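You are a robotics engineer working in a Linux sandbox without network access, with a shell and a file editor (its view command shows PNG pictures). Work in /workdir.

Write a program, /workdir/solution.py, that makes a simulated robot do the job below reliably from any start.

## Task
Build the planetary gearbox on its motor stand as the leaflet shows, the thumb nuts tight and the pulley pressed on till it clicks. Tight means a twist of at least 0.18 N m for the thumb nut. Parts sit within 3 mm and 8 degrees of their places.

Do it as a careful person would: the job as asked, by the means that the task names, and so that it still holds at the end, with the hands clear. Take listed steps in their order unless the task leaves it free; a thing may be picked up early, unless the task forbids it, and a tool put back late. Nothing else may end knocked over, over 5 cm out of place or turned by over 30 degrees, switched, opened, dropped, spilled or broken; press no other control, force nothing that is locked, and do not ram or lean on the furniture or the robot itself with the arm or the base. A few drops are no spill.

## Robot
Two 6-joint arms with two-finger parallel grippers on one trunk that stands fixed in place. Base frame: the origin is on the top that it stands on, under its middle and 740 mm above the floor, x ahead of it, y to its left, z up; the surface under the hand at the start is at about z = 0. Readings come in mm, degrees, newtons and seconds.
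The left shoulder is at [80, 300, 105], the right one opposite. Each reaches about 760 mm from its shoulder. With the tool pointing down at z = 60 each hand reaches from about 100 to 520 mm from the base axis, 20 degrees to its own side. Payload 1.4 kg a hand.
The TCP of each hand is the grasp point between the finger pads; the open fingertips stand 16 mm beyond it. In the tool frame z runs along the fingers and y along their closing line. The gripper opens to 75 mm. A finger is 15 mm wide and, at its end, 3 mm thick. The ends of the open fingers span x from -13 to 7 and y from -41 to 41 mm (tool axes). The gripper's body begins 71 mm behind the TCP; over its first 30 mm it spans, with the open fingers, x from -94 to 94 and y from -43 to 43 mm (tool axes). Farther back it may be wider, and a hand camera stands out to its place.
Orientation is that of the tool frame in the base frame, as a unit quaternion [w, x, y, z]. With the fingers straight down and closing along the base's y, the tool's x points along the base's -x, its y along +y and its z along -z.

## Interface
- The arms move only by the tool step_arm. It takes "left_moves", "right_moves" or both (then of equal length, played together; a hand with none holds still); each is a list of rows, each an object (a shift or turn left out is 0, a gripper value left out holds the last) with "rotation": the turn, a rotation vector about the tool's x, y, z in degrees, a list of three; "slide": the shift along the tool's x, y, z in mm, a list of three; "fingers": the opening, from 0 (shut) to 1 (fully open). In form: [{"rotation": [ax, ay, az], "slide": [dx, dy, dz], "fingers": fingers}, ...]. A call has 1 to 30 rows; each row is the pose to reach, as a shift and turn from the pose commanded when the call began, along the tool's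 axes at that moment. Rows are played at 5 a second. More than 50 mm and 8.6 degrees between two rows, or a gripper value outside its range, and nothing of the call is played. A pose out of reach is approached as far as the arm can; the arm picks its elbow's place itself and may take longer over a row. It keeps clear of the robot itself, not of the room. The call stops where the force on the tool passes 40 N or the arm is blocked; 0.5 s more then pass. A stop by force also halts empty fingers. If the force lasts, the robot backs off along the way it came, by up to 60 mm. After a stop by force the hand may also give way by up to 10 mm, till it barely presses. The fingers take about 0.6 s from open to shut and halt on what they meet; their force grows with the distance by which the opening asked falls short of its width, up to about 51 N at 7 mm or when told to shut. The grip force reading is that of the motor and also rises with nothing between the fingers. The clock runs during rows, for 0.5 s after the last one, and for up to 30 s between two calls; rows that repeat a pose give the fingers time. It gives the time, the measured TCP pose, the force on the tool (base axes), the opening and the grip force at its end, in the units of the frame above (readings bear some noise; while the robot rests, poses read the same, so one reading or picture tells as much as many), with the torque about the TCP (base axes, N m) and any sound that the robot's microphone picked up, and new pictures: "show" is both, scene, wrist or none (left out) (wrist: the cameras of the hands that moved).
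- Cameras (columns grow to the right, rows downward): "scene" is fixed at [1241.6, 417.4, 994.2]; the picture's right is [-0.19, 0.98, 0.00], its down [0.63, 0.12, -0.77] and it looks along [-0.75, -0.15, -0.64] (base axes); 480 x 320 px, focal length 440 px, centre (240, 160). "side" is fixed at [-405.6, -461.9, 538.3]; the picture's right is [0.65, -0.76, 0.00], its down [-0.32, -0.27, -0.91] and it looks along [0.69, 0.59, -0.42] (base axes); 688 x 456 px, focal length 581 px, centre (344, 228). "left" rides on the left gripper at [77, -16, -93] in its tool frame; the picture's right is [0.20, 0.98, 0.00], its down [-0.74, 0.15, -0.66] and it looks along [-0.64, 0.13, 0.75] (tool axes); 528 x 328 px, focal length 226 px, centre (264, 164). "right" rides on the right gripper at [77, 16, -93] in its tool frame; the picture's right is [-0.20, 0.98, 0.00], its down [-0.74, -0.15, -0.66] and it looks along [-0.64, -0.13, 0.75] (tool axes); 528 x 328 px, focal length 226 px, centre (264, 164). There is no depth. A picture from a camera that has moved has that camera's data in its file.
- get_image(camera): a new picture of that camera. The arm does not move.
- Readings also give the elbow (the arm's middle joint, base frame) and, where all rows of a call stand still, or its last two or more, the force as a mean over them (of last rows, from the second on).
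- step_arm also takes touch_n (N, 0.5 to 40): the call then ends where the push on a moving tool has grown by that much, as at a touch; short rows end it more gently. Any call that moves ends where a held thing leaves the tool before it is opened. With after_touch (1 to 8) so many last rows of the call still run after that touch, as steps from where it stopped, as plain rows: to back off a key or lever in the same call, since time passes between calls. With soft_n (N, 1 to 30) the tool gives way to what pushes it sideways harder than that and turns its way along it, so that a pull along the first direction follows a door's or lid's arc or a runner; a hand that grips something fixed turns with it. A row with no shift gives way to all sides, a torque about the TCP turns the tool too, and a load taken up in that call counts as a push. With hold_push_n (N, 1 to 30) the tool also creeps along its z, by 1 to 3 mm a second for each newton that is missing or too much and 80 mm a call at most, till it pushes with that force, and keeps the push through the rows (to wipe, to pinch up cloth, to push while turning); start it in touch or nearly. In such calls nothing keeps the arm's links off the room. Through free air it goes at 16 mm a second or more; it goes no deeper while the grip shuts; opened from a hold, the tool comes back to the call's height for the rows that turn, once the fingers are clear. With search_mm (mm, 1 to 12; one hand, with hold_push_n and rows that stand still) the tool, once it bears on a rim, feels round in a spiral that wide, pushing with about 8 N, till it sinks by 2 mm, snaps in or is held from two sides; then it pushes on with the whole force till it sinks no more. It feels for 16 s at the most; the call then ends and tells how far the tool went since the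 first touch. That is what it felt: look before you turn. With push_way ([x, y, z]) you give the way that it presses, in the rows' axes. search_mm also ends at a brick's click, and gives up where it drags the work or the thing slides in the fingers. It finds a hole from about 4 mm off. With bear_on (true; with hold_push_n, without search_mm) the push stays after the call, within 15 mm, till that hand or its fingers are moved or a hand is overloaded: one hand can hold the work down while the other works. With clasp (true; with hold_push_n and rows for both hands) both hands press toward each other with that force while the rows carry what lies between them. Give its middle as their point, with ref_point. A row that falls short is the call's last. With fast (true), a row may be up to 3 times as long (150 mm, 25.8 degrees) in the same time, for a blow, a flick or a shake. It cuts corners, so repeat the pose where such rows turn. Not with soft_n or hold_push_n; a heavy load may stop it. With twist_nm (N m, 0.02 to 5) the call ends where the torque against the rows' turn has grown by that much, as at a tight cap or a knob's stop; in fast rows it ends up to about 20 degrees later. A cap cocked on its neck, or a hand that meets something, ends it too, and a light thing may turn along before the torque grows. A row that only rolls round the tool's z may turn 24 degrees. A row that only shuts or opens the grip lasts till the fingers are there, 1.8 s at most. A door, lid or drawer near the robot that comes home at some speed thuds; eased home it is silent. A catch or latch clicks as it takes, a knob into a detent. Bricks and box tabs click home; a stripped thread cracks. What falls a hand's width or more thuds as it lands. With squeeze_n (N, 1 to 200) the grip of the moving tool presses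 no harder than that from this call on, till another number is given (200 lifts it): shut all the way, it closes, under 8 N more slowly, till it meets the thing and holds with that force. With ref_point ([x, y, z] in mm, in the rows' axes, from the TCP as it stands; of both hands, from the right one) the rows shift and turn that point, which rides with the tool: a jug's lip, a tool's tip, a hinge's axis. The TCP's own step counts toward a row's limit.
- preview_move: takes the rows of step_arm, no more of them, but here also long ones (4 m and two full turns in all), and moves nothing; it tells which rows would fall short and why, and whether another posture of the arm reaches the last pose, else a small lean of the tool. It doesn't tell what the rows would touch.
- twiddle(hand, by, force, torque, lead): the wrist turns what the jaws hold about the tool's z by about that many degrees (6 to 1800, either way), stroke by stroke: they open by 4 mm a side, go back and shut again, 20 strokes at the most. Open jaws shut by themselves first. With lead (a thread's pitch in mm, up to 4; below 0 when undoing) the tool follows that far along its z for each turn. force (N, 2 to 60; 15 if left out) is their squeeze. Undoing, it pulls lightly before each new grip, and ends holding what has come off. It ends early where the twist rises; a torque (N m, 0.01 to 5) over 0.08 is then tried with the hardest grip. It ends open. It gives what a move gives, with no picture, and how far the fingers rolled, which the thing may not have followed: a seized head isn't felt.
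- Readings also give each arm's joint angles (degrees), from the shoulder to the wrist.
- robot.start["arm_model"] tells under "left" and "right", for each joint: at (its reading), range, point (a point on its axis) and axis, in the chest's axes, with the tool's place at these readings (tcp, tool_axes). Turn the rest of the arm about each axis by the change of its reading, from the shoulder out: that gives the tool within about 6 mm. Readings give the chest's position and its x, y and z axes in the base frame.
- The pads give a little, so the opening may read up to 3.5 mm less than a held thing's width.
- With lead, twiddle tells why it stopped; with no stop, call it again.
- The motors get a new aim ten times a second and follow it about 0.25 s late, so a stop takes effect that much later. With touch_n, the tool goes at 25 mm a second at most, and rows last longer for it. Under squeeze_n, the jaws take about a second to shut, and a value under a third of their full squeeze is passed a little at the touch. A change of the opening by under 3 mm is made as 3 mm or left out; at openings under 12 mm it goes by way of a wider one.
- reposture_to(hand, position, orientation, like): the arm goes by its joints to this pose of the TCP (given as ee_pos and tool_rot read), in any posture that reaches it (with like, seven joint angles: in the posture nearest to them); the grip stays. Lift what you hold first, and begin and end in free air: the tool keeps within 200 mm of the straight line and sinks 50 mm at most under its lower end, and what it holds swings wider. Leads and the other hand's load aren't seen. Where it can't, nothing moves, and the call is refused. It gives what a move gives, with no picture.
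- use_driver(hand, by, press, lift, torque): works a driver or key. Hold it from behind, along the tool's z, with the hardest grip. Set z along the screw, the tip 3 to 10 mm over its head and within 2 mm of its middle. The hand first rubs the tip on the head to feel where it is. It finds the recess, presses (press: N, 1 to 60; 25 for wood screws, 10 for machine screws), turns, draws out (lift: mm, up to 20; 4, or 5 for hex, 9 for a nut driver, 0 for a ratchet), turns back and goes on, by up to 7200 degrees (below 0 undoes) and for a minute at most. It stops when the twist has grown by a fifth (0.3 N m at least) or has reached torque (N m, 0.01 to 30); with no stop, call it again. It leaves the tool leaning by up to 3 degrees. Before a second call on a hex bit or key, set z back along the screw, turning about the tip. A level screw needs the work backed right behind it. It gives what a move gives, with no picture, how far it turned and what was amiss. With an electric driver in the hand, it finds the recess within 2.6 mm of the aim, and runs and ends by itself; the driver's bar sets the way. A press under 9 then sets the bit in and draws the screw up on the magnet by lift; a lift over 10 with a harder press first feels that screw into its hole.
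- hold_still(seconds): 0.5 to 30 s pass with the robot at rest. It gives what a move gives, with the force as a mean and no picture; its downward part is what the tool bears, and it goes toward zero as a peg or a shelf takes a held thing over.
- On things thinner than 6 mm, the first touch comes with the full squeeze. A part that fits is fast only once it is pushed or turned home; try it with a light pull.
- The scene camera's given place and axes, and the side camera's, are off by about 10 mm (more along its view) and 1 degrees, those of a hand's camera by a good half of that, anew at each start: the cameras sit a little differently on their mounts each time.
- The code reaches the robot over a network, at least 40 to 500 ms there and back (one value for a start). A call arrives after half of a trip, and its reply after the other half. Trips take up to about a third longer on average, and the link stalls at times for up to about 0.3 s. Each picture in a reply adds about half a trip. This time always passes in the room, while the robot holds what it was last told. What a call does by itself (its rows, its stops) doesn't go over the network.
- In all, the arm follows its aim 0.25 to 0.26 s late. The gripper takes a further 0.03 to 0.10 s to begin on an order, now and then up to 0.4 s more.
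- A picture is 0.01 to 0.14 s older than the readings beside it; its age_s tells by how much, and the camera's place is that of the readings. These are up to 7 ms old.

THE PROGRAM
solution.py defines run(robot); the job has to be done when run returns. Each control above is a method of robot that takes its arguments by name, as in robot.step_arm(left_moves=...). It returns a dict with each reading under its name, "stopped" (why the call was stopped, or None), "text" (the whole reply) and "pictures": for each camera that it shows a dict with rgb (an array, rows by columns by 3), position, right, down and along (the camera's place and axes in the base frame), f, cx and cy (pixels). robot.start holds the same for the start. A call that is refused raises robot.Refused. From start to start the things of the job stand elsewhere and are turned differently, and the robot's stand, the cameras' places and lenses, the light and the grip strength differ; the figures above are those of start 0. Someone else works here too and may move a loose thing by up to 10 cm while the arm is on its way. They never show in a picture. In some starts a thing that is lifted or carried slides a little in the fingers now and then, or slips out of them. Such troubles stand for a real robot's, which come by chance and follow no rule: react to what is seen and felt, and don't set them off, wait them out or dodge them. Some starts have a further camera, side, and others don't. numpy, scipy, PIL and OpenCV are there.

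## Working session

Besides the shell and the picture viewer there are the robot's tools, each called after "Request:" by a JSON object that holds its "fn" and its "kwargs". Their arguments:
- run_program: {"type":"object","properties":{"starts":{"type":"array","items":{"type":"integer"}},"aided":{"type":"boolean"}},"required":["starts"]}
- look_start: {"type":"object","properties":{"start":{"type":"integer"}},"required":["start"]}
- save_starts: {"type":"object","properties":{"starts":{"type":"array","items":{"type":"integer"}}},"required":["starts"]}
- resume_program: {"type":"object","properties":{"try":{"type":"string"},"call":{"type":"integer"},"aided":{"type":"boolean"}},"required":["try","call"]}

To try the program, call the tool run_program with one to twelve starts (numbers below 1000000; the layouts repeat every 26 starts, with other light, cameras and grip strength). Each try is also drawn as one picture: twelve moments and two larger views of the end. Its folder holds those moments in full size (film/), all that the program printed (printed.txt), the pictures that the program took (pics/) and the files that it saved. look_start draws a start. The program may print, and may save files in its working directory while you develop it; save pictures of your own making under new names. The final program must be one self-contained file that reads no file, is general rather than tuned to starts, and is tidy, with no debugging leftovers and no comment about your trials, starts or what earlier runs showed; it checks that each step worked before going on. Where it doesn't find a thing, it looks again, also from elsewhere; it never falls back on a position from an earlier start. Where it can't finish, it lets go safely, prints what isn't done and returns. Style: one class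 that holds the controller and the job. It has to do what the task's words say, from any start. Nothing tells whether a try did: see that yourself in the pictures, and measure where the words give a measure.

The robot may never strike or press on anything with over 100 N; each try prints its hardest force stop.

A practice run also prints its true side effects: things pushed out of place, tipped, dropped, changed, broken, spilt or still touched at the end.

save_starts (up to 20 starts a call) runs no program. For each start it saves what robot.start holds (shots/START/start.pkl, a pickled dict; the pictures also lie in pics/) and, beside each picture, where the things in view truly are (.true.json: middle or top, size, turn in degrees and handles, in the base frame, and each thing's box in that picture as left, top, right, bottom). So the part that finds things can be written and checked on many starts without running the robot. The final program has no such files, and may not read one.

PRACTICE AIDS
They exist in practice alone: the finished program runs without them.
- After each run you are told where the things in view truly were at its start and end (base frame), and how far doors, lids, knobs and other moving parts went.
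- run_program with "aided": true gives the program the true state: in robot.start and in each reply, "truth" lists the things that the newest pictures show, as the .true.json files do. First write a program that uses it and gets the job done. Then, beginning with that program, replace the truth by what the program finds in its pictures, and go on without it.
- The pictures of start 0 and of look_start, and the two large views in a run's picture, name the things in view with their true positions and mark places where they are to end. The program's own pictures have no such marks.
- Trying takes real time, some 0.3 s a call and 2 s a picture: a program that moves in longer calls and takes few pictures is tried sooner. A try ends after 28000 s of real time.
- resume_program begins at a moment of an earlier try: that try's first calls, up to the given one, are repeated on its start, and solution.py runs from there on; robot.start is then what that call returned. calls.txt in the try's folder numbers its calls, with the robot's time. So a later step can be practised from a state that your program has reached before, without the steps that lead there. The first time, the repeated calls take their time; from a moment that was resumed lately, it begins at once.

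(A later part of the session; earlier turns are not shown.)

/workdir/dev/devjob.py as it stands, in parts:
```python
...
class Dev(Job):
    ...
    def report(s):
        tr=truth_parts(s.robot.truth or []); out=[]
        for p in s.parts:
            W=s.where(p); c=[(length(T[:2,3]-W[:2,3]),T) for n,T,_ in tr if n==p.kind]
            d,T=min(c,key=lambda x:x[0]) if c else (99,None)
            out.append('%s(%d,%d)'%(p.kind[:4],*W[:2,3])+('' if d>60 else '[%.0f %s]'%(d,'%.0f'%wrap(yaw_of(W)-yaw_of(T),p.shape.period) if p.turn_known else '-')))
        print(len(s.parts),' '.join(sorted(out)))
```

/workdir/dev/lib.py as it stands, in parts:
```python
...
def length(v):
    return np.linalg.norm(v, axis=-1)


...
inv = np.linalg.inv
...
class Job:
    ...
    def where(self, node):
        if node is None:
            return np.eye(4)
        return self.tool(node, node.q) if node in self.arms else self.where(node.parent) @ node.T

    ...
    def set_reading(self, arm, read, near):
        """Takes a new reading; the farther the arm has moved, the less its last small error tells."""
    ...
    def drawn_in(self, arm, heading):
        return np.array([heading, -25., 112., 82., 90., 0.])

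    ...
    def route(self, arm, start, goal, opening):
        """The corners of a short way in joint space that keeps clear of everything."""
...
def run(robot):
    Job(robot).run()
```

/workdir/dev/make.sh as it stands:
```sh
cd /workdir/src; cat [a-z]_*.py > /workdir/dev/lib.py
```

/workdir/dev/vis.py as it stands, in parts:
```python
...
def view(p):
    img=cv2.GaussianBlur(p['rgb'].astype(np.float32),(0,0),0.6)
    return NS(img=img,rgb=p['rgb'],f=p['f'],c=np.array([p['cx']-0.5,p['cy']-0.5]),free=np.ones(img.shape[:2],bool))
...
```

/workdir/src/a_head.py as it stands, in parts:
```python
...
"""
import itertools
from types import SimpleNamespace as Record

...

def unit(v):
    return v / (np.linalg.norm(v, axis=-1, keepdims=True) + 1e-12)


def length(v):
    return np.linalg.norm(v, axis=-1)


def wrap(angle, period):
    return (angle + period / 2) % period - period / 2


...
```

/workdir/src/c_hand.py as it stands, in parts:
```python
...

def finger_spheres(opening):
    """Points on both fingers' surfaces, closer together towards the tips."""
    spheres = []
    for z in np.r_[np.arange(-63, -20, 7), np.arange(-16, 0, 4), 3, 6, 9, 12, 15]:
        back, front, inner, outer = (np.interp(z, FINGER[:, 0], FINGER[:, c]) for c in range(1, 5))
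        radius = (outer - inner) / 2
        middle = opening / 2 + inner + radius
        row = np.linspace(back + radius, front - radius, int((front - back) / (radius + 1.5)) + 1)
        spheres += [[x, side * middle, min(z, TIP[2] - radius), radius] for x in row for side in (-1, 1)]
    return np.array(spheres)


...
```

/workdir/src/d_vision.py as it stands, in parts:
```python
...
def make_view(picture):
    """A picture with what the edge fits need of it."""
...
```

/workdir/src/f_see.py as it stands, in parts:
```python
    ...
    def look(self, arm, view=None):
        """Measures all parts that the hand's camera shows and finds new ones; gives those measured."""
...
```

```bash
cd /workdir; cat src/e_filter.py src/f_see.py
```

```text
# ---------------------------------------------------------------- the job

SLOTS = 44
CELL = 10.
GRID = np.stack(np.meshgrid(np.arange(-700, 1000, CELL), np.arange(-1100, 1100, CELL), [0.], indexing='ij'), -1)[:, :, 0]
TILTS = (-15, 0, 10, 20, 30, 38, 45)


def cell_of(points):
    cells = np.round((points[..., :2] - GRID[0, 0, :2]) / CELL).astype(int)
    return tuple(np.moveaxis(np.clip(cells, 0, np.array(GRID.shape[:2]) - 1), -1, 0))


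class Job:
    """The controller and the job. A step that fails and may be tried anew raises RuntimeError."""

    def __init__(self, robot):
        self.robot = robot
        self.shapes = {kind: build_shape(entry) for kind, entry in catalogue().items()}
        self.covariance = np.zeros((6 * SLOTS, 6 * SLOTS))
        self.nodes, self.parts, self.stand = [], [], None
        self.mat = np.zeros(GRID.shape[:2], bool)
        self.sharpness, self.searched = np.zeros((2,) + self.mat.shape)
        self.off_mat = np.zeros(self.mat.shape)
        self.random = np.random.default_rng(0)
        self.arms = [self.make_arm(side, robot.start) for side in ('left', 'right')]
        self.note(robot.start)

    def make_arm(self, side, start):
        model, chest = start['arm_model'][side], np.array(start['chest position'])
        pivots, axes = np.array(model['point'])[JOINTS] + chest, unit(np.array(model['axis'])[JOINTS])
        low, high = np.array(model['range'])[JOINTS].T
        low[2] = 10
        foot = place(*pivots[0, :2])
        told = inv(self.read_pose(start, side)) @ make_view(start['pictures'][side]).told
        at = np.array(model['at'])[JOINTS]
        return self.add_node(
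            np.eye(4), None, (0.5, 0.5, 0.5, 0.2, 0.2, 0.2), side=side, at=at, q=at, pivots=pivots, axes=axes,
            cross=cross_matrix(axes), low=low, high=high, foot=foot, told=told, mount=told, load=None,
            home=axes_pose(model['tool_axes'], model['tcp'] + chest), command=self.read_pose(start, side),
            mat_colour=np.array([-0.27, -0.16]),
            base=self.add_node(foot, None, (8, 8, 6, 0.3, 0.3, 0.3)),
            wrist=self.add_node(np.eye(4), None, (1.2, 1, 2, 0.4, 0.4, 0.4)),
            zeros=self.add_node(None, None, (1, 0.7, 0.7, 2.5, 2.5, 3.5), angles=np.zeros(6)))

    # -- the filter: every node is a pose relative to its parent, or an arm's joint zeros

    def add_node(self, T, parent, sigmas, **more):
        slot = min(set(range(SLOTS)) - {node.slot for node in self.nodes})
        node = Record(slot=slot, span=slice(6 * slot, 6 * slot + 6), T=T, parent=parent, **more)
        self.nodes.append(node)
        self.reset(node, spread(*sigmas) if T is not None else np.radians(sigmas) ** 2)
        return node

    def reset(self, node, variances):
        self.covariance[node.span] = self.covariance[:, node.span] = 0
        self.covariance[node.span, node.span] = np.diag(variances)

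    def loosen(self, node, *sigmas):
        self.covariance[node.span, node.span] += np.diag(spread(*sigmas))

    def links(self, arm, q):
        return arm.base.T @ inv(arm.foot) @ chain(arm, q + arm.zeros.angles)

    def tool(self, arm, q):
        """Where the tool truly is at the joint readings q."""
        return self.links(arm, q)[..., 5, :, :] @ arm.home @ arm.wrist.T @ arm.T

    def joints(self, arm, goals, q, margin=0.5, **options):
        """The joint readings at which the tool is truly at the goals, and by how much it misses."""
        zeros = arm.zeros.angles
        goals = arm.foot @ inv(arm.base.T) @ goals @ inv(arm.wrist.T @ arm.T)
        q, miss = solve_joints(arm, goals, q + zeros, arm.low + zeros + margin, arm.high + zeros - margin, **options)
        return q - zeros, miss

    def where(self, node):
        if node is None:
            return np.eye(4)
        return self.tool(node, node.q) if node in self.arms else self.where(node.parent) @ node.T

    def twists(self, node):
        """How each of the filter's states moves a node, in the base frame."""
        J = np.zeros((6, 6 * SLOTS)) if node is None or node in self.arms else self.twists(node.parent)
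        if node is not None:
            J[:, node.span] = adjoint(self.where(node))
        if node in self.arms:
            J[:, node.wrist.span] = J[:, node.span]
            J[:, node.base.span] = adjoint(node.base.T)
            J[:, node.zeros.span] = joint_twists(node, self.links(node, node.q), np.zeros(3))
        return J

    def relation(self, frame, node):
        """A node's pose in a frame (or for an arm, in its camera's), and how the states move it there."""
        origin, W = self.where(frame) @ getattr(frame, 'mount', np.eye(4)), self.where(node)
        return inv(origin) @ W, adjoint(inv(W)) @ (self.twists(node) - self.twists(frame))

    def absorb(self, frame, node, measured, info, force=0.):
        """Updates all states by one measurement of a node's pose in a frame."""
        total = np.zeros(6 * SLOTS)
        for _ in range(4):
            T, J = self.relation(frame, node)
            PJ = self.covariance @ J.T
            gain = PJ @ inv(np.eye(6) + info @ J @ PJ)
            steps = (gain @ (force + info @ (gap(T, measured) + J @ total)) - total).reshape(-1, 6)
            total += steps.ravel()
            poses = pose(steps)
            for other in self.nodes:
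                if other.T is None:
                    other.angles = other.angles + np.degrees(steps[other.slot])
                else:
                    other.T = other.T @ poses[other.slot]
            if np.abs(steps).max() < 2:
                break
        self.covariance -= gain @ info @ PJ.T
        self.covariance = (self.covariance + self.covariance.T) / 2

    def anchor(self, node, parent, turn=0.):
        """Hands a node to another parent, or turns it about its axis, keeping what is known of it."""
        W = self.where(node) @ place(yaw=turn)
        F = np.eye(6 * SLOTS)
        F[node.span] = adjoint(inv(W)) @ (self.twists(node) - self.twists(parent))
        self.covariance = F @ self.covariance @ F.T
        node.T, node.parent = inv(self.where(parent)) @ W, parent

    def assume(self, frame, node, T, *sigmas):
        self.absorb(frame, node, T, np.diag(1 / spread(*sigmas)))

    def add_part(self, kind, T, parent=None, sigmas=(150, 150, 0.05, 0.05, 0.05, 10)):
        part = self.add_node(T, parent, sigmas, kind=kind, shape=self.shapes[kind],
                             turn_known=False, sharpest=0., misses=0)
        self.parts.append(part)
        return part

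    def forget(self, part):
        self.reset(part, np.zeros(6))
        self.parts.remove(part)
        self.nodes.remove(part)

    def loose(self, kind=None):
        return [part for part in self.parts if part.parent is None and kind in (None, part.kind)]

    # -- seeing

    def picture(self, arm):
        view = make_view(self.robot.get_image(camera=arm.side)['pictures'][arm.side])
        self.set_reading(arm, view.told @ inv(arm.told), arm.q)
        return view

    def look(self, arm, view=None):
        """Measures all parts that the hand's camera shows and finds new ones; gives those measured."""
        view = view or self.picture(arm)
        view.arm, view.fits = arm, {}
        mask_hand(view, arm.mount, arm.width)
        spheres = self.fixed_spheres(arm)
        centres = apply(inv(self.where(arm) @ arm.mount), spheres[:, :3])
        mask = np.zeros(view.free.shape, np.uint8)
        for centre, radius in zip(centres, spheres[:, 3]):
            if centre[2] > 2 * radius:
                pixel, size = project(view, centre), view.focal * radius * length(centre) ** 0.5 / centre[2] ** 1.5
                cv2.circle(mask, tuple(int(c) for c in pixel), int(size), 1, -1)
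        view.free &= mask == 0
        view.labels, arm.mat_colour = colour_labels(view, arm.mat_colour)
        camera = self.where(arm) @ arm.mount
        order = sorted(self.parts, key=lambda p: (p is not arm.load,
                                                  length(gap(camera, self.where(p))[:3]) / p.shape.radius))
        seen = [part for part in order if self.track(view, part)]
        seen += self.discover(view, seen)
        self.chart(view)
        return seen

    def blockers(self, view, part, T):
        """The parts that may hide some of this one, with their poses in the camera's frame."""
        def cone(shape, pose_):
            middle = apply(pose_, np.array([[0, 0, shape.height / 2]]))[0]
            return unit(middle), np.hypot(shape.radius, shape.height / 2) / length(middle)

        back = inv(self.where(view.arm) @ view.arm.mount)
        way, size = cone(part.shape, T)
        others = [(other.shape, back @ self.where(other)) for other in self.parts if other is not part]
        return [(shape, B) for shape, B in others if length(cone(shape, B)[0] - way) < size + cone(shape, B)[1]
                and length(B[:3, 3]) < length(T[:3, 3]) + shape.radius + part.shape.radius + 60]

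    def match(self, view, part):
        """Fits a part's model near where it is expected; None where too little of it is in sight."""
        shape = part.shape
        T, J = self.relation(view.arm, part)
        scale = view.focal / length(T[:3, 3])
        if scale < 0.22 or in_sight(view, apply(T, shape.skin))[0].mean() < 0.2:
            return None
        blockers = self.blockers(view, part, T)
        doubt = J @ self.covariance @ J.T + np.diag(spread(0.15, 0.15, 0.15, 0.15, 0.15, 0.15))
        turns = [0.]
        if shape.period and not part.turn_known:
            turns = np.arange(0, shape.period, max(7.5, 5 / scale))
            doubt[5] = doubt[:, 5] = 0
            doubt[5, 5] = np.radians(6) ** 2
        every = max(1, round(1 / scale))
        G = np.c_[np.eye(2), -T[:2, 3] / T[2, 3]] @ T[:3, :3] * view.focal / T[2, 3]
        scatter = G @ doubt[:3, :3] @ G.T + np.eye(2)
        reach = int(np.clip(3.5 * np.linalg.eigvalsh(scatter)[1] ** 0.5, 4, 45))
        shifts = np.stack(np.meshgrid(*[np.arange(-reach, reach + 1)] * 2), -1)
        unlikely = 0.008 * (shifts @ inv(scatter) * shifts).sum(-1)

        def edges(A):
            i = contour(shape, A, every)
            i = i[unhidden(view, A, shape.points[i], [(shape, A)] + blockers)]
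            return shape.points[i], shape.ways[i], shape.weights[i] * min(1, 0.6 * scale * every)

        trials = []
        for turn in turns:
            points, ways, weights = edges(T @ place(yaw=turn))
            if len(points) >= 20:
                pixels, normals = edge_pixels(view, T @ place(yaw=turn), points, ways)
                scores = shift_scores(view, pixels, normals, weights, reach) - unlikely
                trials.append((scores.max(), turn, shifts.reshape(-1, 2)[scores.argmax()]))
        fits = []
        for _, turn, shift in sorted(trials, key=lambda trial: -trial[0])[:3]:
            R, back = place(yaw=turn), adjoint(place(yaw=-turn))
            fit = Record(T=T @ pose(doubt[:, :3] @ G.T @ inv(scatter) @ shift) @ R)
            for widths in (2.5 * min(1, scale + 0.3), 1.5), (1.1, 0.8):
                model = edges(fit.T)
                if len(model[0]) < 20:
                    break
                fit = fit_edges(view, fit.T, *model, T @ R, inv(back @ doubt @ back.T), widths)
            else:
                skin = shape.skin[unhidden(view, fit.T, shape.skin, blockers)]
                labels = view.labels[in_sight(view, apply(fit.T, skin))[1]]
                fit.exposed = len(skin) / len(shape.skin)
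                fit.coloured = np.isin(labels, (PLAIN, shape.colour)).sum() / max(len(skin), 1)
                fit.turn, fit.scale, fit.points = turn, scale, model[0]
                fit.good = fit.score > 0.4 and fit.coloured > 0.55 and fit.surprise < 45
                fits.append(fit)
        best = max(fits, key=lambda f: f.score - 0.002 * f.surprise, default=None)
        return best if best and best.exposed > 0.15 else None

    def accept(self, view, part, fit):
        """Takes a fit into the filter, allowing for the errors that all its edges share."""
        shape, ray = part.shape, unit(inv(fit.T)[:3, 3])
        blur = (0.15 + 0.12 / fit.scale) / fit.scale
        shared = np.diag([blur] * 3 + [blur / shape.radius] * 3) ** 2
        shared[:3, :3] += np.outer(ray, ray) * (0.8 * blur * length(fit.T[:3, 3]) / shape.radius) ** 2
        if shape.period and not part.turn_known:
            self.anchor(part, part.parent, fit.turn)
            self.loosen(part, 0, 0, 0, 0, 0, 10)
            needed = 1.0 if shape.radius < 20 else 0.5
            part.turn_known = fit.scale > needed and fit.exposed > 0.6
        soften = inv(np.eye(6) + fit.info @ shared)
        self.absorb(view.arm, part, fit.T, soften @ fit.info, soften @ fit.force)
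        part.sharpest, part.misses = max(part.sharpest, fit.scale * fit.exposed), 0
        part.scale = fit.scale

    def track(self, view, part):
        """Measures a known part; a loose one that is plainly not where it was is forgotten."""
        if part.parent in self.arms and part.parent is not view.arm:
            return False
        fit = view.fits[part.slot] = self.match(view, part)
        if fit and fit.good:
            self.accept(view, part, fit)
            return True
        if fit and fit.exposed > 0.6 and fit.scale > 0.5 * min(part.sharpest, 1):
            part.misses += 1
            if part.parent is None and part is not self.stand and (fit.scale > 0.8 or part.misses > 1):
                self.forget(part)
        return False

    def blobs(self, view, seen):
        """The patches on the mat that no measured part explains, nearest first."""
        back = inv(self.where(view.arm) @ view.arm.mount)
        known = outline_mask(view, [apply(back @ self.where(part), part.shape.hull) for part in seen], 2)
        usable, found = view.free & ~known, []
        for mask in [view.labels != MAT] + [view.labels == colour for colour in (RED, ORANGE, YELLOW, BLUE)]:
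            mask = np.uint8(mask & usable)
            for outline in cv2.findContours(mask, cv2.RETR_CCOMP, cv2.CHAIN_APPROX_SIMPLE)[0]:
                hull = cv2.convexHull(outline)
                area = cv2.contourArea(hull)
                if not 20 < area < 60000 or cv2.contourArea(outline, True) > 0:
                    continue
                inside = cv2.fillConvexPoly(np.zeros_like(mask), hull, 1)
                around = (cv2.dilate(inside, np.ones((9, 9), np.uint8)) > cv2.dilate(inside, np.ones((5, 5), np.uint8)))
                if (around & usable & (view.labels == MAT)).sum() < 0.5 * around.sum():
                    continue
                shares = np.bincount(view.labels[(inside & mask) > 0], minlength=6) * (0, 0.6, 1, 1, 1, 1)
                moments = cv2.moments(hull)
                middle = np.array([moments['m10'], moments['m01']]) / area
                found.append(Record(colour=shares.argmax(), middle=middle, hull=hull[:, 0], inside=inside > 0))
        return sorted(found, key=lambda blob: blob.middle[1])

    def discover(self, view, seen):
        """Tries every kind of fitting colour and size on each unexplained patch."""
        new = []
        for blob in self.blobs(view, seen):
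            camera = self.where(view.arm) @ view.arm.mount
            rays = unit(np.c_[np.vstack([blob.middle, blob.hull]) - view.centre, [view.focal] * (len(blob.hull) + 1)])
            rays = rays @ camera[:3, :3].T
            if rays[0, 2] > -0.15 or len(self.nodes) >= SLOTS:
                continue
            angle = np.ptp(rays @ unit(np.cross(rays[0], (0, 0, 1))))
            trials = []
            for kind, shape in self.shapes.items():
                distance = (min(shape.height / 2, 30) - camera[2, 3]) / rays[0, 2]
                size = angle * distance / shape.radius / 2
                spot = place(*(camera[:3, 3] + rays[0] * distance)[:2])
                taken = any(length(gap(self.where(p), spot)[:2]) < p.shape.radius for p in seen + new)
                if shape.count and shape.colour == blob.colour and 0.6 < size < 1.35 and not taken:
                    doubt = 2 + 0.02 * distance + 0.15 * shape.radius
                    part = self.trial_part(view, kind, spot, doubt)
                    fit = self.match(view, part)
                    self.forget(part)
                    if fit and fit.good and fit.exposed > 0.6:
                        outline = outline_mask(view, [apply(fit.T, shape.hull[shape.hull[:, 2] <= DECK])]) & view.free
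                        overlap = (outline & blob.inside).sum() / (outline | blob.inside).sum()
                        if overlap > 0.55:
                            trials.append((fit.score + overlap, kind, spot, fit))
            if trials:
                new += self.admit(view, *max(trials, key=lambda trial: trial[0])[1:], seen + new)
        return new

    def trial_part(self, view, kind, spot, doubt):
        """A part on the mat about where the camera's ray meets it, however unsure the camera's pose is."""
        part = self.add_part(kind, spot)
        T = self.relation(view.arm, part)[0]
        ray = unit(inv(T)[:3, 3])
        info = np.zeros((6, 6))
        info[:3, :3] = (np.eye(3) - np.outer(ray, ray)) / doubt ** 2
        self.absorb(view.arm, part, T, info)
        return part

    def admit(self, view, kind, spot, fit, seen):
        """Enters a newly found part in place of any unconfirmed one that it overlaps."""
        if kind == 'stand' and self.stand:
            if self.stand in seen or fit.scale < 0.5:
                return []
            part = self.stand
            fit.turn = wrap(yaw_of(spot) + fit.turn - yaw_of(part.T), 120)
            fit = self.refind_stand(view, spot, fit.turn)
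            if not fit:
                return []
        else:
            part = self.add_part(kind, spot)
        self.accept(view, part, fit)
        for other in self.loose():
            if other is not part and other not in seen and other is not self.stand and \
                    length(gap(other.T, part.T)[:2]) < max(other.shape.radius, part.shape.radius) + 8:
                if other.sharpest > 1.5 * fit.scale and not other.misses and kind != 'stand':
                    self.forget(part)
                    return []
                self.forget(other)
        if kind == 'stand':
            self.stand = part
        return [part]

    def refind_stand(self, view, spot, turn):
        """Fits the stand, with all that is on it, at a spot that it has been moved to."""
        before, covariance = self.stand.T, self.covariance.copy()
        self.stand.T = place(*spot[:2, 3], yaw=yaw_of(before) + turn)
        self.reset(self.stand, spread(15, 15, 0.05, 0.05, 0.05, 8))
        fit = self.match(view, self.stand)
        if fit and fit.good:
            return fit
        self.stand.T, self.covariance = before, covariance
        return None

    def chart(self, view):
        """Notes where the picture shows the mat; the hands keep over it, away from walls and the leaflet."""
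        back = inv(self.where(view.arm) @ view.arm.mount)
        cells = apply(back, GRID.reshape(-1, 3)).reshape(GRID.shape)
        shown, pixels = in_sight(view, cells)
        hulls = [apply(back @ self.where(part), part.shape.hull) for part in self.parts]
        shown &= ~outline_mask(view, [h for h in hulls if h[:, 2].min() > 10], 2)[pixels]
        scale = view.focal / length(cells) * shown
        better = (scale > 0.2) & (scale > 0.8 * self.sharpness)
        self.mat[better] = (view.labels[pixels] == MAT)[better]
        self.sharpness, self.searched = np.maximum(self.sharpness, scale), np.maximum(self.searched, scale)
        clear = self.mat | (length(GRID) < 90)
        for spot, radius in [(arm.foot, 130) for arm in self.arms] + [(p.T, p.shape.radius + 15) for p in self.loose()]:
            clear |= length(GRID - spot[:3, 3]) < radius
        clear = cv2.morphologyEx(np.uint8(clear), cv2.MORPH_CLOSE, cv2.getStructuringElement(cv2.MORPH_ELLIPSE, (13, 13)))
        outside, inside = (cv2.distanceTransform(mask, cv2.DIST_L2, 5) for mask in (1 - clear, clear))
        self.off_mat = CELL * (outside - inside)
```

```bash
cd /workdir; cat src/g_move.py src/h_find.py src/z_tail.py; cat dev/devjob.py
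```

```text
    # -- the arms' commands

    @staticmethod
    def read_pose(reply, side):
        w, x, y, z = reply[side + '_tool_rot']
        return pose(np.r_[reply[side + '_ee_pos'], Rotation.from_quat([x, y, z, w]).as_rotvec()])

    def set_reading(self, arm, read, near):
        """Takes a new reading; the farther the arm has moved, the less its last small error tells."""
        before = self.tool(arm, arm.q)
        arm.read, arm.q = read, solve_joints(arm, read, near, arm.low - 12, arm.high + 5, rounds=4)[0]
        moved = gap(before, self.tool(arm, arm.q))
        kept = np.exp(-(length(moved[:3]) + 0.3) / 120 - length(moved[3:]) / 0.6)
        self.covariance[arm.span] *= kept
        self.covariance[:, arm.span] *= kept
        self.loosen(arm, *np.sqrt(1 - kept ** 2) * np.array([0.6, 0.6, 0.5, 0.22, 0.22, 0.22]))
        arm.T = pose(kept * gap(np.eye(4), arm.T))

    def note(self, reply):
        self.reply = reply
        for arm in self.arms:
            self.set_reading(arm, self.read_pose(reply, arm.side), np.array(reply[arm.side + '_joint angles'])[JOINTS])
            arm.width = reply[arm.side + '_width']

    def aimed(self, arm):
        """The joint angles that the arm was last told."""
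        return solve_joints(arm, arm.command, arm.q, arm.low - 12, arm.high + 5, rounds=8)[0]

    def play(self, arm, path, opening=None, **options):
        """Plays joint angles, one to a row; tells whether they all ran."""
        poses = chain(arm, np.clip(path, arm.low + 0.4, arm.high - 0.4))[:, 5] @ arm.home
        openings = np.broadcast_to(np.nan if opening is None else opening, len(poses))
        for first in range(0, len(poses), 30):
            rows = [dict(slide=step[:3].tolist(), rotation=np.degrees(step[3:]).tolist())
                    for step in gap(arm.command, poses[first:first + 30])]
            for row, width in zip(rows, openings[first:]):
                if not np.isnan(width):
                    row['fingers'] = float(np.clip(width / FULL_OPENING, 0, 1))
            self.note(self.robot.step_arm(**{arm.side + '_moves': rows}, **options))
            arm.command = poses[first:first + 30][-1]
            if self.reply['stopped'] or any('out of reach' in key for key in self.reply):
                arm.command = arm.read
                return False
        return True

    def fingers(self, arm, opening, **options):
        self.play(arm, self.aimed(arm)[None], opening, **options)

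    def jiggle(self, arm, q):
        """Joint swings as large as the joints' friction, so directed that the fingertips stay put."""
        J = joint_twists(arm, self.links(arm, q), apply(self.tool(arm, q), TIP[None])[0])
        swings = np.array(list(itertools.product((1, -1), repeat=6))) * FRICTION
        return swings[length(swings @ J.T * (1, 1, 0.5, 50, 50, 30)).argmin()]

    def glide(self, arm, goal, speed=3., calm=12, shake=2.2, free=True, opening=None):
        """Goes straight to a tool pose, at speed mm a row, jiggling the joints so that friction doesn't hold them.

        The jiggle fades over calm rows. In free air, what is left of the error is the command's own.
        """
        start = self.aimed(arm)
        T = self.tool(arm, start)
        step = gap(T, goal)
        count = int(np.clip(np.ceil(max(length(step[:3]), 120 * length(step[3:])) / speed), 1, 30 - calm))
        path, miss = self.joints(arm, T @ pose(np.linspace(0, 1, count + 1)[1:, None] * step), start)
        if miss.max() > 2 or length(step[:3]) > 12 * count or length(step[3:]) > 0.03 * count:
            raise RuntimeError('a short straight move is out of reach')
        path = np.vstack([path, np.repeat(path[-1:], calm, 0)])
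        swing = np.r_[0.5, np.ones(count - 1), np.linspace(1, 0, calm)] * (-1) ** np.arange(len(path))
        if not self.play(arm, path + shake * swing[:, None] * self.jiggle(arm, start), opening):
            raise RuntimeError('the arm was stopped: %s' % self.reply['stopped'])
        if free and calm >= 8:
            left = gap(arm.command, arm.read)
            arm.command = arm.command @ pose(left * (0.4 if length(left[:3]) < 1.5 else 0.9))

    def raise_by(self, arm, height, **options):
        self.glide(arm, place(z=height) @ self.where(arm), **options)

    # -- room to move

    def arm_spheres(self, arm, q):
        """Spheres round the upper arm (4), the forearm (4), the wrist (2), the gripper and the camera."""
        links, p = self.links(arm, q), arm.pivots
        parts = [(1, np.linspace(p[1], p[2], 5)[1:]), (2, np.linspace(p[2], p[3], 5)[1:]), (3, p[4:5]), (4, p[5:])]
        hand = np.vstack([GRIPPER, [*arm.mount[:3, 3], 21]])
        centres = [apply(links[..., link, :, :], points) for link, points in parts]
        centres.append(apply(self.tool(arm, q), hand[:, :3]))
        return np.concatenate(centres, -2), np.r_[[42] * 10, hand[:, 3]]

    def fixed_spheres(self, arm):
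        """What of the robot stands still while this arm moves."""
        other = self.arms[arm is self.arms[0]]
        centres, radii = self.arm_spheres(other, other.q)
        tips = finger_spheres(other.width)[::6]
        columns = [[*a.foot[:2, 3], z, r] for a in self.arms for z, r in ((20, 42), (50, 42), (100, 52))]
        return np.vstack([MAST, columns, np.c_[centres, radii],
                          np.c_[apply(self.where(other), tips[:, :3]), tips[:, 3] + 5]])

    def room(self, arm, qs, opening, skip=None):
        """For each posture, the arm's clearance (up to 25 mm) and how far it stands out over the mat's edge."""
        centres, radii = self.arm_spheres(arm, qs)
        hand = finger_spheres(opening)
        if arm.load and arm.load is not skip:
            held = apply(arm.load.T, arm.load.shape.sparse)
            hand = np.vstack([hand, np.c_[held, np.full(len(held), 0.5)]])
        upper = centres[:, :4]
        centres = np.concatenate([centres[:, 5:], apply(self.tool(arm, qs), hand[:, :3])], 1)
        radii = np.r_[radii[5:], hand[:, 3]]
        clear = np.minimum((centres[..., 2] - radii).min(1), 25)
        overhang = np.maximum((self.off_mat[cell_of(centres)] + radii).max(1), 0)
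        fixed = self.fixed_spheres(arm)
        some = np.r_[:len(GRIPPER) + 6, len(GRIPPER) + 6:len(radii):5]
        apart = length(centres[:, some, None] - fixed[:, :3]) - fixed[:, 3] - radii[some, None]
        clear = np.minimum(clear, apart.min((1, 2)))
        apart = length(centres[:, some[5:], None] - upper[:, None]) - 32 - radii[some[5:], None]
        clear = np.minimum(clear, apart.min((1, 2)))
        for part in self.parts:
            if part is not skip and part.parent not in self.arms:
                local, shape = apply(inv(self.where(part)), centres), part.shape
                near = length(local - np.clip(local, shape.low, shape.high)) - radii < clear[:, None]
                row, column = np.nonzero(near)
                distances = shape.tree.query(local[near], distance_upper_bound=70)[0] - radii[column]
                np.minimum.at(clear, row, distances)
        return clear, overhang

    def first_guess(self, arm, goals):
        wrist = apply(goals, np.array([[-44., 0, -200]]))[..., 0, :2] - arm.foot[:2, 3]
        heading = np.degrees(np.arctan2(wrist[..., 1], wrist[..., 0]))
        roll = wrap(np.degrees(np.arctan2(-goals[..., 0, 1], goals[..., 1, 1])) - heading, 360)
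        q = np.zeros(heading.shape + (6,)) + (0, 20, 85, 65, 90, 0)
        q[..., 0], q[..., 5] = heading * np.sign(arm.axes[0, 2]), roll * np.sign(arm.axes[5, 2])
        return q

    def rate(self, arm, goals, lifts, opening, skip=None):
        """How awkward it is to go down to each tool pose from the lifts above it, and the joint angles on top."""
        costs, q = np.zeros(len(goals)), self.first_guess(arm, goals)
        for lift in lifts:
            i = np.nonzero(np.isfinite(costs))[0]
            if len(i):
                q[i], miss = self.joints(arm, place(z=lift) @ goals[i], q[i], margin=2.5)
                costs[i[miss > 0.5]] = np.inf
                i = i[miss <= 0.5]
            if len(i):
                clear, overhang = self.room(arm, q[i], opening, skip)
                to_limit = np.minimum(q[i] - arm.low, arm.high - q[i])
                cost = (np.maximum(1 - to_limit / (10, 10, 25, 8, 25, 20), 0) ** 2).sum(1) * 3
                cost += np.maximum(7 - clear, 0) ** 2 / 4 + (overhang / 25) ** 2 + ((q[i, 4] - 90) / 40) ** 2
                costs[i] = np.where(clear < 1, np.inf, np.maximum(costs[i], cost))
        return costs, q

    def drawn_in(self, arm, heading):
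        return np.array([heading, -25., 112., 82., 90., 0.])

    def way_points(self, arm, q):
        """Postures above this one, some drawn in towards the arm's foot."""
        T = self.tool(arm, q)
        inward = unit(arm.foot[:2, 3] - T[:2, 3])
        shifts = np.array([[*inward * back, up] for back, up in
                           ((0, 20), (0, 45), (0, 80), (0, 120), (0, 165), (70, 50), (70, 150), (160, 100), (-50, 60))])
        above = self.joints(arm, place(*shifts.T) @ T, q, margin=3, firmness=25., rounds=12)[0]
        return np.vstack([above, self.drawn_in(arm, q[0]), (q[0], 0, 75, 72, 90, 0)])

    def steps_between(self, arm, a, b, shift, turn):
        """Joint angles from a (left out) to b, at most so many mm and degrees apart."""
        poses = chain(arm, np.linspace(a, b, 9))[:, 5] @ arm.home
        steps = gap(poses[:-1], poses[1:])
        count = 8 * max(length(steps[:, :3]).max() / shift, np.degrees(length(steps[:, 3:])).max() / turn)
        return np.linspace(a, b, int(np.ceil(max(count, np.abs(a - b).max() / turn / 1.5, 1))) + 1)[1:]

    def route(self, arm, start, goal, opening):
        """The corners of a short way in joint space that keeps clear of everything."""
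        points = np.vstack([start, goal, self.way_points(arm, start), self.way_points(arm, goal)])
        tips = apply(self.tool(arm, points), TIP[None])[:, 0]
        costs = length(tips[:, None] - tips) / 3 + length(points[:, None] - points) + 10
        tight = self.room(arm, points[:2], opening)[0]
        checked = np.zeros(costs.shape, bool)
        for _ in range(150):
            before = dijkstra(costs, indices=0, return_predecessors=True)[1]
            if before[1] < 0:
                break
            corners = [1]
            while corners[0]:
                corners.insert(0, before[corners[0]])
            legs = [(a, b) for a, b in zip(corners, corners[1:]) if not checked[a, b]]
            if not legs:
                return points[corners]
            for a, b in legs:
                qs = self.steps_between(arm, points[a], points[b], 10, 4)
                clear, overhang = self.room(arm, qs, opening)
                from_ends = length(apply(self.tool(arm, qs), TIP[None]) - tips[:2])
                wanted = np.minimum((tight + 0.15 * from_ends).min(1) - 1, 16)
                lack = np.maximum(wanted - clear, 0)
                extra = 15 * lack.max() + 2 * lack.sum() + overhang.max() + 0.05 * overhang.sum()
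                blocked = (clear < min(tight.min() - 1, 2)).any()
                costs[a, b] = costs[b, a] = 0 if blocked else costs[a, b] + extra
                checked[a, b] = checked[b, a] = True
        raise RuntimeError('no clear way was found for the %s arm' % arm.side)

    def travel(self, arm, goal, opening=None):
        """Goes to joint angles by a clear way, easing round its corners."""
        if opening is not None and abs(opening - arm.width) > 3:
            corners = self.route(arm, self.aimed(arm), goal, max(opening, arm.width))
        else:
            corners = self.route(arm, self.aimed(arm), goal, arm.width)
        path = []
        for a, b in zip(corners, corners[1:]):
            leg = self.steps_between(arm, a, b, 40, 7.8)
            path += [(2 * a + leg[0]) / 3, *(leg[:-1] + (leg[0] - a) / 3), (2 * b + np.vstack([a, leg])[-2]) / 3, b]
        if not self.play(arm, np.array(path), opening):
            raise RuntimeError('the arm was stopped: %s' % self.reply['stopped'])

    def go(self, arm, goal, near=None, opening=None, **options):
        """Goes to a tool pose and settles there."""
        step = gap(self.where(arm), goal)
        if length(step[:3]) > 25 or length(step[3:]) > 0.15:
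            q, miss = self.joints(arm, goal, self.first_guess(arm, goal) if near is None else near)
            if miss > 2:
                raise RuntimeError('a place is out of reach')
            self.travel(arm, q, opening)
        self.glide(arm, goal, opening=opening, **options)

    def park(self, arm):
        """Draws an arm in, where it is out of the other's way."""
        qs = np.array([self.drawn_in(arm, heading) for heading in np.arange(-90, 91, 15)])
        outward = qs[:, 0] * arm.axes[0, 2] * np.sign(arm.foot[1, 3])
        clear, overhang = self.room(arm, qs, arm.width)
        best = qs[(overhang + 10 * np.maximum(20 - clear, 0) + 0.5 * np.maximum(15 - outward, 0)
                   + 0.1 * np.abs(qs[:, 0] - arm.q[0])).argmin()]
        if np.abs(best - arm.q).max() > 8:
            self.travel(arm, best)

    # -- finding the parts

    def wake(self):
        """Lifts both hands, finds how each camera sits on its hand and takes a first look."""
        for arm in self.arms:
            first = make_view(self.robot.start['pictures'][arm.side])
            shots, q, width = [(first, arm.width)], arm.q, arm.width
            lifted = self.joints(arm, place(x=-10, z=50) @ self.where(arm), q, margin=3, firmness=25.)[0]
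            for goal, opening in (lifted, 42), (self.drawn_in(arm, q[0]), 14):
                self.play(arm, np.vstack([self.steps_between(arm, self.aimed(arm), goal, 20, 5), [goal] * 4]), opening)
                shots.append((self.picture(arm), arm.width))
            arm.mount = find_mount(shots, arm.told)
            arm.shots = shots
        for arm in self.arms:
            for view, arm.width in arm.shots:
                self.set_reading(arm, view.told @ inv(arm.told), arm.q)
                self.set_reading(arm, view.told @ inv(arm.told), arm.q)
                self.set_reading(arm, view.told @ inv(arm.told), arm.q)
                self.look(arm, view)
            arm.sight = view
            del arm.shots

    def lookouts(self, arm):
        """Postures from which the camera overlooks the mat, near the arm's foot and farther out."""
        postures = [self.drawn_in(arm, 0)[1:4], (5, 88, 76), (32, 60, 62), (55, 35, 52)]
        return np.array([[heading, *posture, 90, 0] for heading in np.arange(-140, 141, 20) for posture in postures], float)

    def look_elsewhere(self, wanted_scale, near=None):
        """Looks from where most of the mat shows more sharply than so far; False where nothing is left."""
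        cells, searched = GRID[::3, ::3].reshape(-1, 3), self.searched[::3, ::3].ravel()
        reach = np.min([length(cells - arm.foot[:3, 3]) for arm in self.arms], 0)
        worth = np.where(self.sharpness > 0.2, self.off_mat < 0, 0.3)[::3, ::3].ravel() * np.clip((800 - reach) / 200, 0, 1)
        if near is not None:
            worth = worth * (1 + 8 * np.exp(-(length(cells - near) / 150) ** 2))
        options = []
        for arm in self.arms:
            qs = self.lookouts(arm)
            qs = qs[[(arm.side, *q) not in self.spent for q in qs]]
            clear, overhang = self.room(arm, np.vstack([qs, arm.q]), 14)
            qs = qs[(clear[:-1] > 15) & (overhang[:-1] < max(15, overhang[-1] - 15))]
            seen = apply(inv(self.tool(arm, qs) @ arm.mount), cells)
            scale = np.minimum(arm.sight.focal / length(seen), wanted_scale) * in_sight(arm.sight, seen)[0]
            gains = (np.maximum(scale ** 3 - searched ** 3, 0) * worth).sum(1) / wanted_scale ** 3
            options += [(gain / (1 + np.abs(q - arm.q).max() / 150), arm, q) for gain, q in zip(gains, qs)]
        gain, arm, q = max(options, key=lambda option: option[0], default=(0, None, None))
        if gain < 3:
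            return False
        self.spent.add((arm.side, *q))
        self.make_way(arm)
        self.travel(arm, q, 14)
        self.look(arm)
        return True

    def make_way(self, arm):
        other = self.arms[arm is self.arms[0]]
        if length(self.where(other)[:2, 3] - other.foot[:2, 3]) > 170:
            self.park(other)

    def survey(self):
        self.spent = set()
        for _ in range(24):
            complete = all(len(self.loose(kind)) >= shape.count for kind, shape in self.shapes.items())
            if (complete and len(self.spent) >= 6) or not self.look_elsewhere(0.6):
                break
        if not self.stand:
            raise RuntimeError('the motor stand was not found')


def run(robot):
    Job(robot).run()
import lib, pickle, time, os, traceback, json
from lib import *
np.set_printoptions(precision=2, suppress=True, linewidth=170)
DEG=np.array([1,1,1,57.3,57.3,57.3])
TRUE={'geared carrier plate':('geared plate',7.5),'gearbox cover':('cover',6.5),'thumb nut':('nut',0),'planet carrier':('carrier',7.5),'planet gear':('planet',0),'gearbox motor stand':('stand',10.5),'ring gear':('ring',6.5),'ball bearing':('bearing',0),'sun gear':('sun',0),'output plate':('output plate',7.5)}
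def truth_parts(tr):
    out=[]
    for t in tr:
        n,off=TRUE.get(t['name'],('pulley',0)); T=place(*t['centre'][:2],t['foot_top_z'][0],t['yaw']+(180 if n in('ring','cover','stand') else 15 if n=='planet' else 0))
        out.append((n,T@place(-off),t['tilt']))
    return out
class Spy:
    def __init__(s,robot): s.r=robot; s.start=robot.start; s.Refused=getattr(robot,'Refused',Exception); s.n=0; s.truth=robot.start.get('truth'); s.t=0; s.wait=0; s.tape=[]
    def __getattr__(s,name):
        def f(**k):
            t0=time.time(); r=getattr(s.r,name)(**k); s.n+=1; s.wait+=time.time()-t0
            s.t=r.get('time_s',s.t); s.truth=r.get('truth') or s.truth
            if r.get('pictures'): s.pic=list(r['pictures'].values())[0]
            odd={a:b for a,b in r.items() if b and not a.startswith(('left_','right_','chest','time_s','text','pictures','truth'))}
            if odd: print('   #%d t=%.0f'%(s.n,s.t),name,odd)
            return r
        return f
class Dev(Job):
    looks=0; verbose=False; keep=True
    def __init__(s,robot,state=None):
        spy=Spy(robot)
        if state is None: Job.__init__(s,spy)
        else:
            s.robot=spy; s.shapes={k:build_shape(v) for k,v in catalogue().items()}
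            d=pickle.load(open(state,'rb')); spy.n=d.pop('calls'); s.__dict__.update(d)
            for p in s.parts: p.shape=s.shapes[p.kind]
    def dump(s):
        for p in s.parts: p.shape=None
        try: return pickle.dumps({**{k:v for k,v in s.__dict__.items() if k not in('robot','shapes')},'calls':s.robot.n})
        finally:
            for p in s.parts: p.shape=s.shapes[p.kind]
    def checkpoint(s,tag):
        open('ck_%s.pkl'%tag,'wb').write(s.dump()); print('== %s call %d t=%.0f real %.0f cpu %.0f'%(tag,s.robot.n,s.robot.t,s.robot.wait,time.process_time()))
    def picture(s,arm):
        v=Job.picture(s,arm); v.rgb=s.robot.pic['rgb']; return v
    def accept(s,view,part,fit):
        view.fits[part.slot]=fit; Job.accept(s,view,part,fit)
    def look(s,arm,view=None):
        view=view or s.picture(arm); s.looks+=1
        kinds={p.slot:p.kind for p in s.parts}
        seen=Job.look(s,arm,view); kinds.update({p.slot:p.kind for p in s.parts})
        im=cv2.resize(np.uint8(255*(np.clip(getattr(view,'rgb',view.image),0,255)[:,:,::-1]/255.)**0.75),None,fx=2,fy=2,interpolation=cv2.INTER_CUBIC); txt=[]
        for k,f in view.fits.items():
            if f:
                for x,y in (project(view,apply(f.T,f.points[::2]))+0.5)*2-0.5: cv2.circle(im,(int(x*16),int(y*16)),10,(255,0,255) if f.good else (0,0,255),-1,cv2.LINE_AA,4)
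                txt.append((f,kinds.get(k,'?')))
        im=cv2.rotate(im,cv2.ROTATE_180)
        for f,k in txt:
            x,y=np.array(im.shape[1::-1])-2*project(view,f.T[:3,3]); cv2.putText(im,'%s %.2f %.0f'%(k[:4],f.score,f.surprise),(int(x),int(y)+30),0,0.5,(255,255,255) if f.good else (0,0,255),1)
        cv2.putText(im,'%d %s'%(s.looks,arm.side),(5,25),0,0.9,(0,255,255),2)
        os.makedirs('look',exist_ok=True); cv2.imwrite('look/%03d.jpg'%s.looks,im)
        bad=['%s %.2f c%.2f s%.0f e%.1f x%.1f'%(k,f.score,f.coloured,f.surprise,f.exposed,f.scale) for f,k in txt if not f.good and (s.verbose or f.scale>0.9)]
        if s.verbose: print(' look',s.looks,arm.side[0],arm.q.round(),' '.join('%s%.0f'%(k[:2],100*f.score) for f,k in txt if f.good),'BAD' if bad else '',bad or '')
        elif bad: print('   look',s.looks,'BAD',bad)
        return seen
    def report(s):
        tr=truth_parts(s.robot.truth or []); out=[]
        for p in s.parts:
            W=s.where(p); c=[(length(T[:2,3]-W[:2,3]),T) for n,T,_ in tr if n==p.kind]
            d,T=min(c,key=lambda x:x[0]) if c else (99,None)
            out.append('%s(%d,%d)'%(p.kind[:4],*W[:2,3])+('' if d>60 else '[%.0f %s]'%(d,'%.0f'%wrap(yaw_of(W)-yaw_of(T),p.shape.period) if p.turn_known else '-')))
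        print(len(s.parts),' '.join(sorted(out)))
```

```bash
cd /workdir; ls view runs runs/* | head -120; python3 - <<'E'
import pickle
s=pickle.load(open('shots/0/start.pkl','rb'))
print(s.keys()); print(s['arm_model']['left'])
E
```

```text
runs:
002_start1
004_start0
005_start1
006_start1
007_start1
007_start14
007_start2
008_start4
008_start5
009_start0
009_start16
009_start9
010_start4
010_start5
011_start4
011_start5

runs/002_start1:
pics

runs/004_start0:
calls.txt
film
film.png
pics
printed.txt
solution.py

runs/005_start1:
calls.txt
film
film.png
log.pkl
pics
printed.txt
solution.py

runs/006_start1:
calls.txt
film
film.png
pics
printed.txt
solution.py

runs/007_start1:
calls.txt
film
film.png
log.pkl
pics
printed.txt
solution.py

runs/007_start14:
calls.txt
film
film.png
log.pkl
pics
printed.txt
solution.py

runs/007_start2:
calls.txt
film
film.png
log.pkl
pics
printed.txt
solution.py

runs/008_start4:
calls.txt
film
film.png
pics
printed.txt
rec.pkl
solution.py

runs/008_start5:
calls.txt
film
film.png
pics
printed.txt
rec.pkl
solution.py

runs/009_start0:
calls.txt
film
film.png
log.pkl
pics
printed.txt
solution.py

runs/009_start16:
calls.txt
film
film.png
log.pkl
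pics
printed.txt
solution.py

runs/009_start9:
calls.txt
film
film.png
log.pkl
pics
printed.txt
solution.py

runs/010_start4:
calls.txt
dict_keys(['stopped', 'text', 'time_s', 'left_ee_pos', 'left_tool_rot', 'left_ft_force', 'left_moment', 'left_width', 'left_grip_force', 'left_joint angles', 'left_elbow', 'right_ee_pos', 'right_tool_rot', 'right_ft_force', 'right_moment', 'right_width', 'right_grip_force', 'right_joint angles', 'right_elbow', 'chest position', 'chest axes', 'pictures', 'arm_model'])
{'at': [0.57, 25.12, 0.0, 73.37, 81.73, 89.26, 0.65], 'range': [[-148.0, 173.0], [-88.0, 118.0], [0.0, 0.0], [2.0, 175.0], [-88.0, 88.0], [2.0, 178.0], [-118.0, 118.0]], 'point': [[60.0, 300.0, -40.9], [80.0, 299.8, 0.0], [80.0, 299.8, 0.0], [192.1, 298.7, 239.1], [443.2, 296.2, 262.2], [482.4, 295.8, 188.1], [442.8, 295.7, 152.9]], 'axis': [[0.0, 0.0, -1.0], [0.01, 1.0, 0.0], [0.0, 0.0, 0.0], [0.01, 1.0, 0.0], [0.01, 1.0, 0.0], [0.9999, -0.01, -0.0039], [0.004, 0.0129, 0.9999]], 'slides': [False, False, False, False, False, False, False], 'tcp': [398.3, 294.0, 22.1], 'tool_axes': [[-1.0, -0.0013, 0.0041], [-0.0014, 0.9999, -0.0129], [-0.004, -0.0129, -0.9999]]}
```

View /workdir/start0/pics/000_side.png

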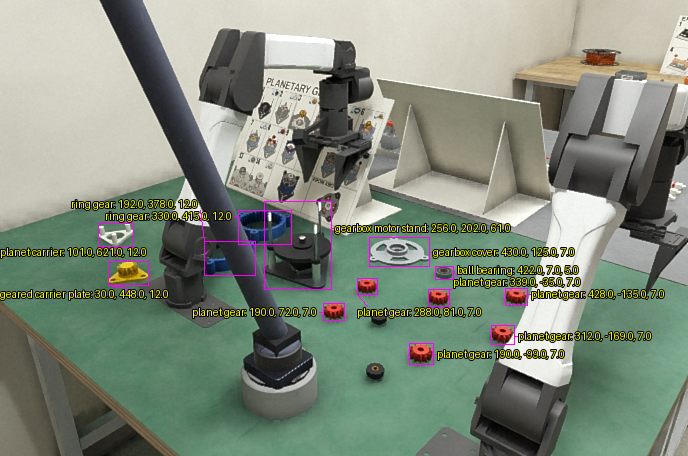

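```bash
cd /workdir; python3 - <<'E'
import re
p='src/h_find.py'; s=open(p).read()
s=s.replace("""                self.set_reading(arm, view.told @ inv(arm.told), arm.q)
                self.set_reading(arm, view.told @ inv(arm.told), arm.q)
                self.set_reading(arm, view.told @ inv(arm.told), arm.q)
                self.look(arm, view)""","""                self.set_reading(arm, view.told @ inv(arm.told), view.q)
                self.look(arm, view)""")
s=s.replace("""            shots, q, width = [(first, arm.width)], arm.q, arm.width
""","""            shots, q, first.q = [(first, arm.width)], arm.q, arm.q
""")
s=s.replace("""        if length(self.where(other)[:2, 3] - other.foot[:2, 3]) > 170:
""","""        if np.abs(other.q - self.drawn_in(other, other.q[0])).max() > 8:
""")
open(p,'w').write(s)
p='src/f_see.py'; s=open(p).read()
s=s.replace("""        self.set_reading(arm, view.told @ inv(arm.told), arm.q)
        return view""","""        self.set_reading(arm, view.told @ inv(arm.told), arm.q)
        view.q = arm.q
        return view""")
open(p,'w').write(s)
E
sh dev/make.sh; python3 - <<'E'
import sys; sys.path.insert(0,'/workdir/dev')
from devjob import *
import cProfile,pstats
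class R: start=pickle.load(open('/workdir/shots/10/start.pkl','rb'))
os.chdir('/tmp')
j=Dev(R())
for a in j.arms:
    v=make_view(R.start['pictures'][a.side]); j.look(a,v)
j.report()
a=j.arms[0]
cProfile.run("r=j.route(a,a.q,j.drawn_in(a,-40),30)",'/tmp/prof'); pstats.Stats('/tmp/prof').sort_stats('tottime').print_stats(8)
print(r)
E
```

```text
8 carr(394,436) carr(446,546) cove(459,-83) nut(494,-281) plan(346,-287) pull(423,-375) ring(399,283) sun(408,-258)
Fri Jan  1 05:22:43 2027    /tmp/prof

         293488 function calls (292727 primitive calls) in 0.856 seconds

   Ordered by: internal time
   List reduced from 231 to 8 due to restriction <8>

   ncalls  tottime  percall  cumtime  percall filename:lineno(function)
     4564    0.214    0.000    0.214    0.000 {method 'reduce' of 'numpy.ufunc' objects}
       77    0.180    0.002    0.764    0.010 /workdir/dev/lib.py:1033(room)
     1617    0.038    0.000    0.042    0.000 /workdir/dev/lib.py:69(apply)
      641    0.032    0.000    0.035    0.000 /workdir/dev/lib.py:347(chain)
      154    0.027    0.000    0.110    0.001 /workdir/dev/lib.py:323(finger_spheres)


[[  0.6   25.19  74.34  81.04  89.19   0.48]
 [-40.   -25.   112.    82.    90.     0.  ]]
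```

```bash
cd /workdir; python3 - <<'E'
p='src/a_head.py'; s=open(p).read()
s=s.replace("""def unit(v):
    return v / (np.linalg.norm(v, axis=-1, keepdims=True) + 1e-12)


def length(v):
    return np.linalg.norm(v, axis=-1)
""","""def length(v):
    return np.sqrt(np.einsum('...i,...i', v, v))


def unit(v):
    return v / (length(v)[..., None] + 1e-12)
""").replace("import itertools\n","import functools\nimport itertools\n")
open(p,'w').write(s)
p='src/c_hand.py'; s=open(p).read()
s=s.replace("def finger_spheres(opening):","@functools.cache\ndef finger_spheres(opening):")
open(p,'w').write(s)
p='src/g_move.py'; s=open(p).read()
s=s.replace("finger_spheres(other.width)","finger_spheres(round(other.width))").replace("hand = finger_spheres(opening)","hand = finger_spheres(round(opening))")
open(p,'w').write(s)
E
sh dev/make.sh
```

```text
(no output)
```

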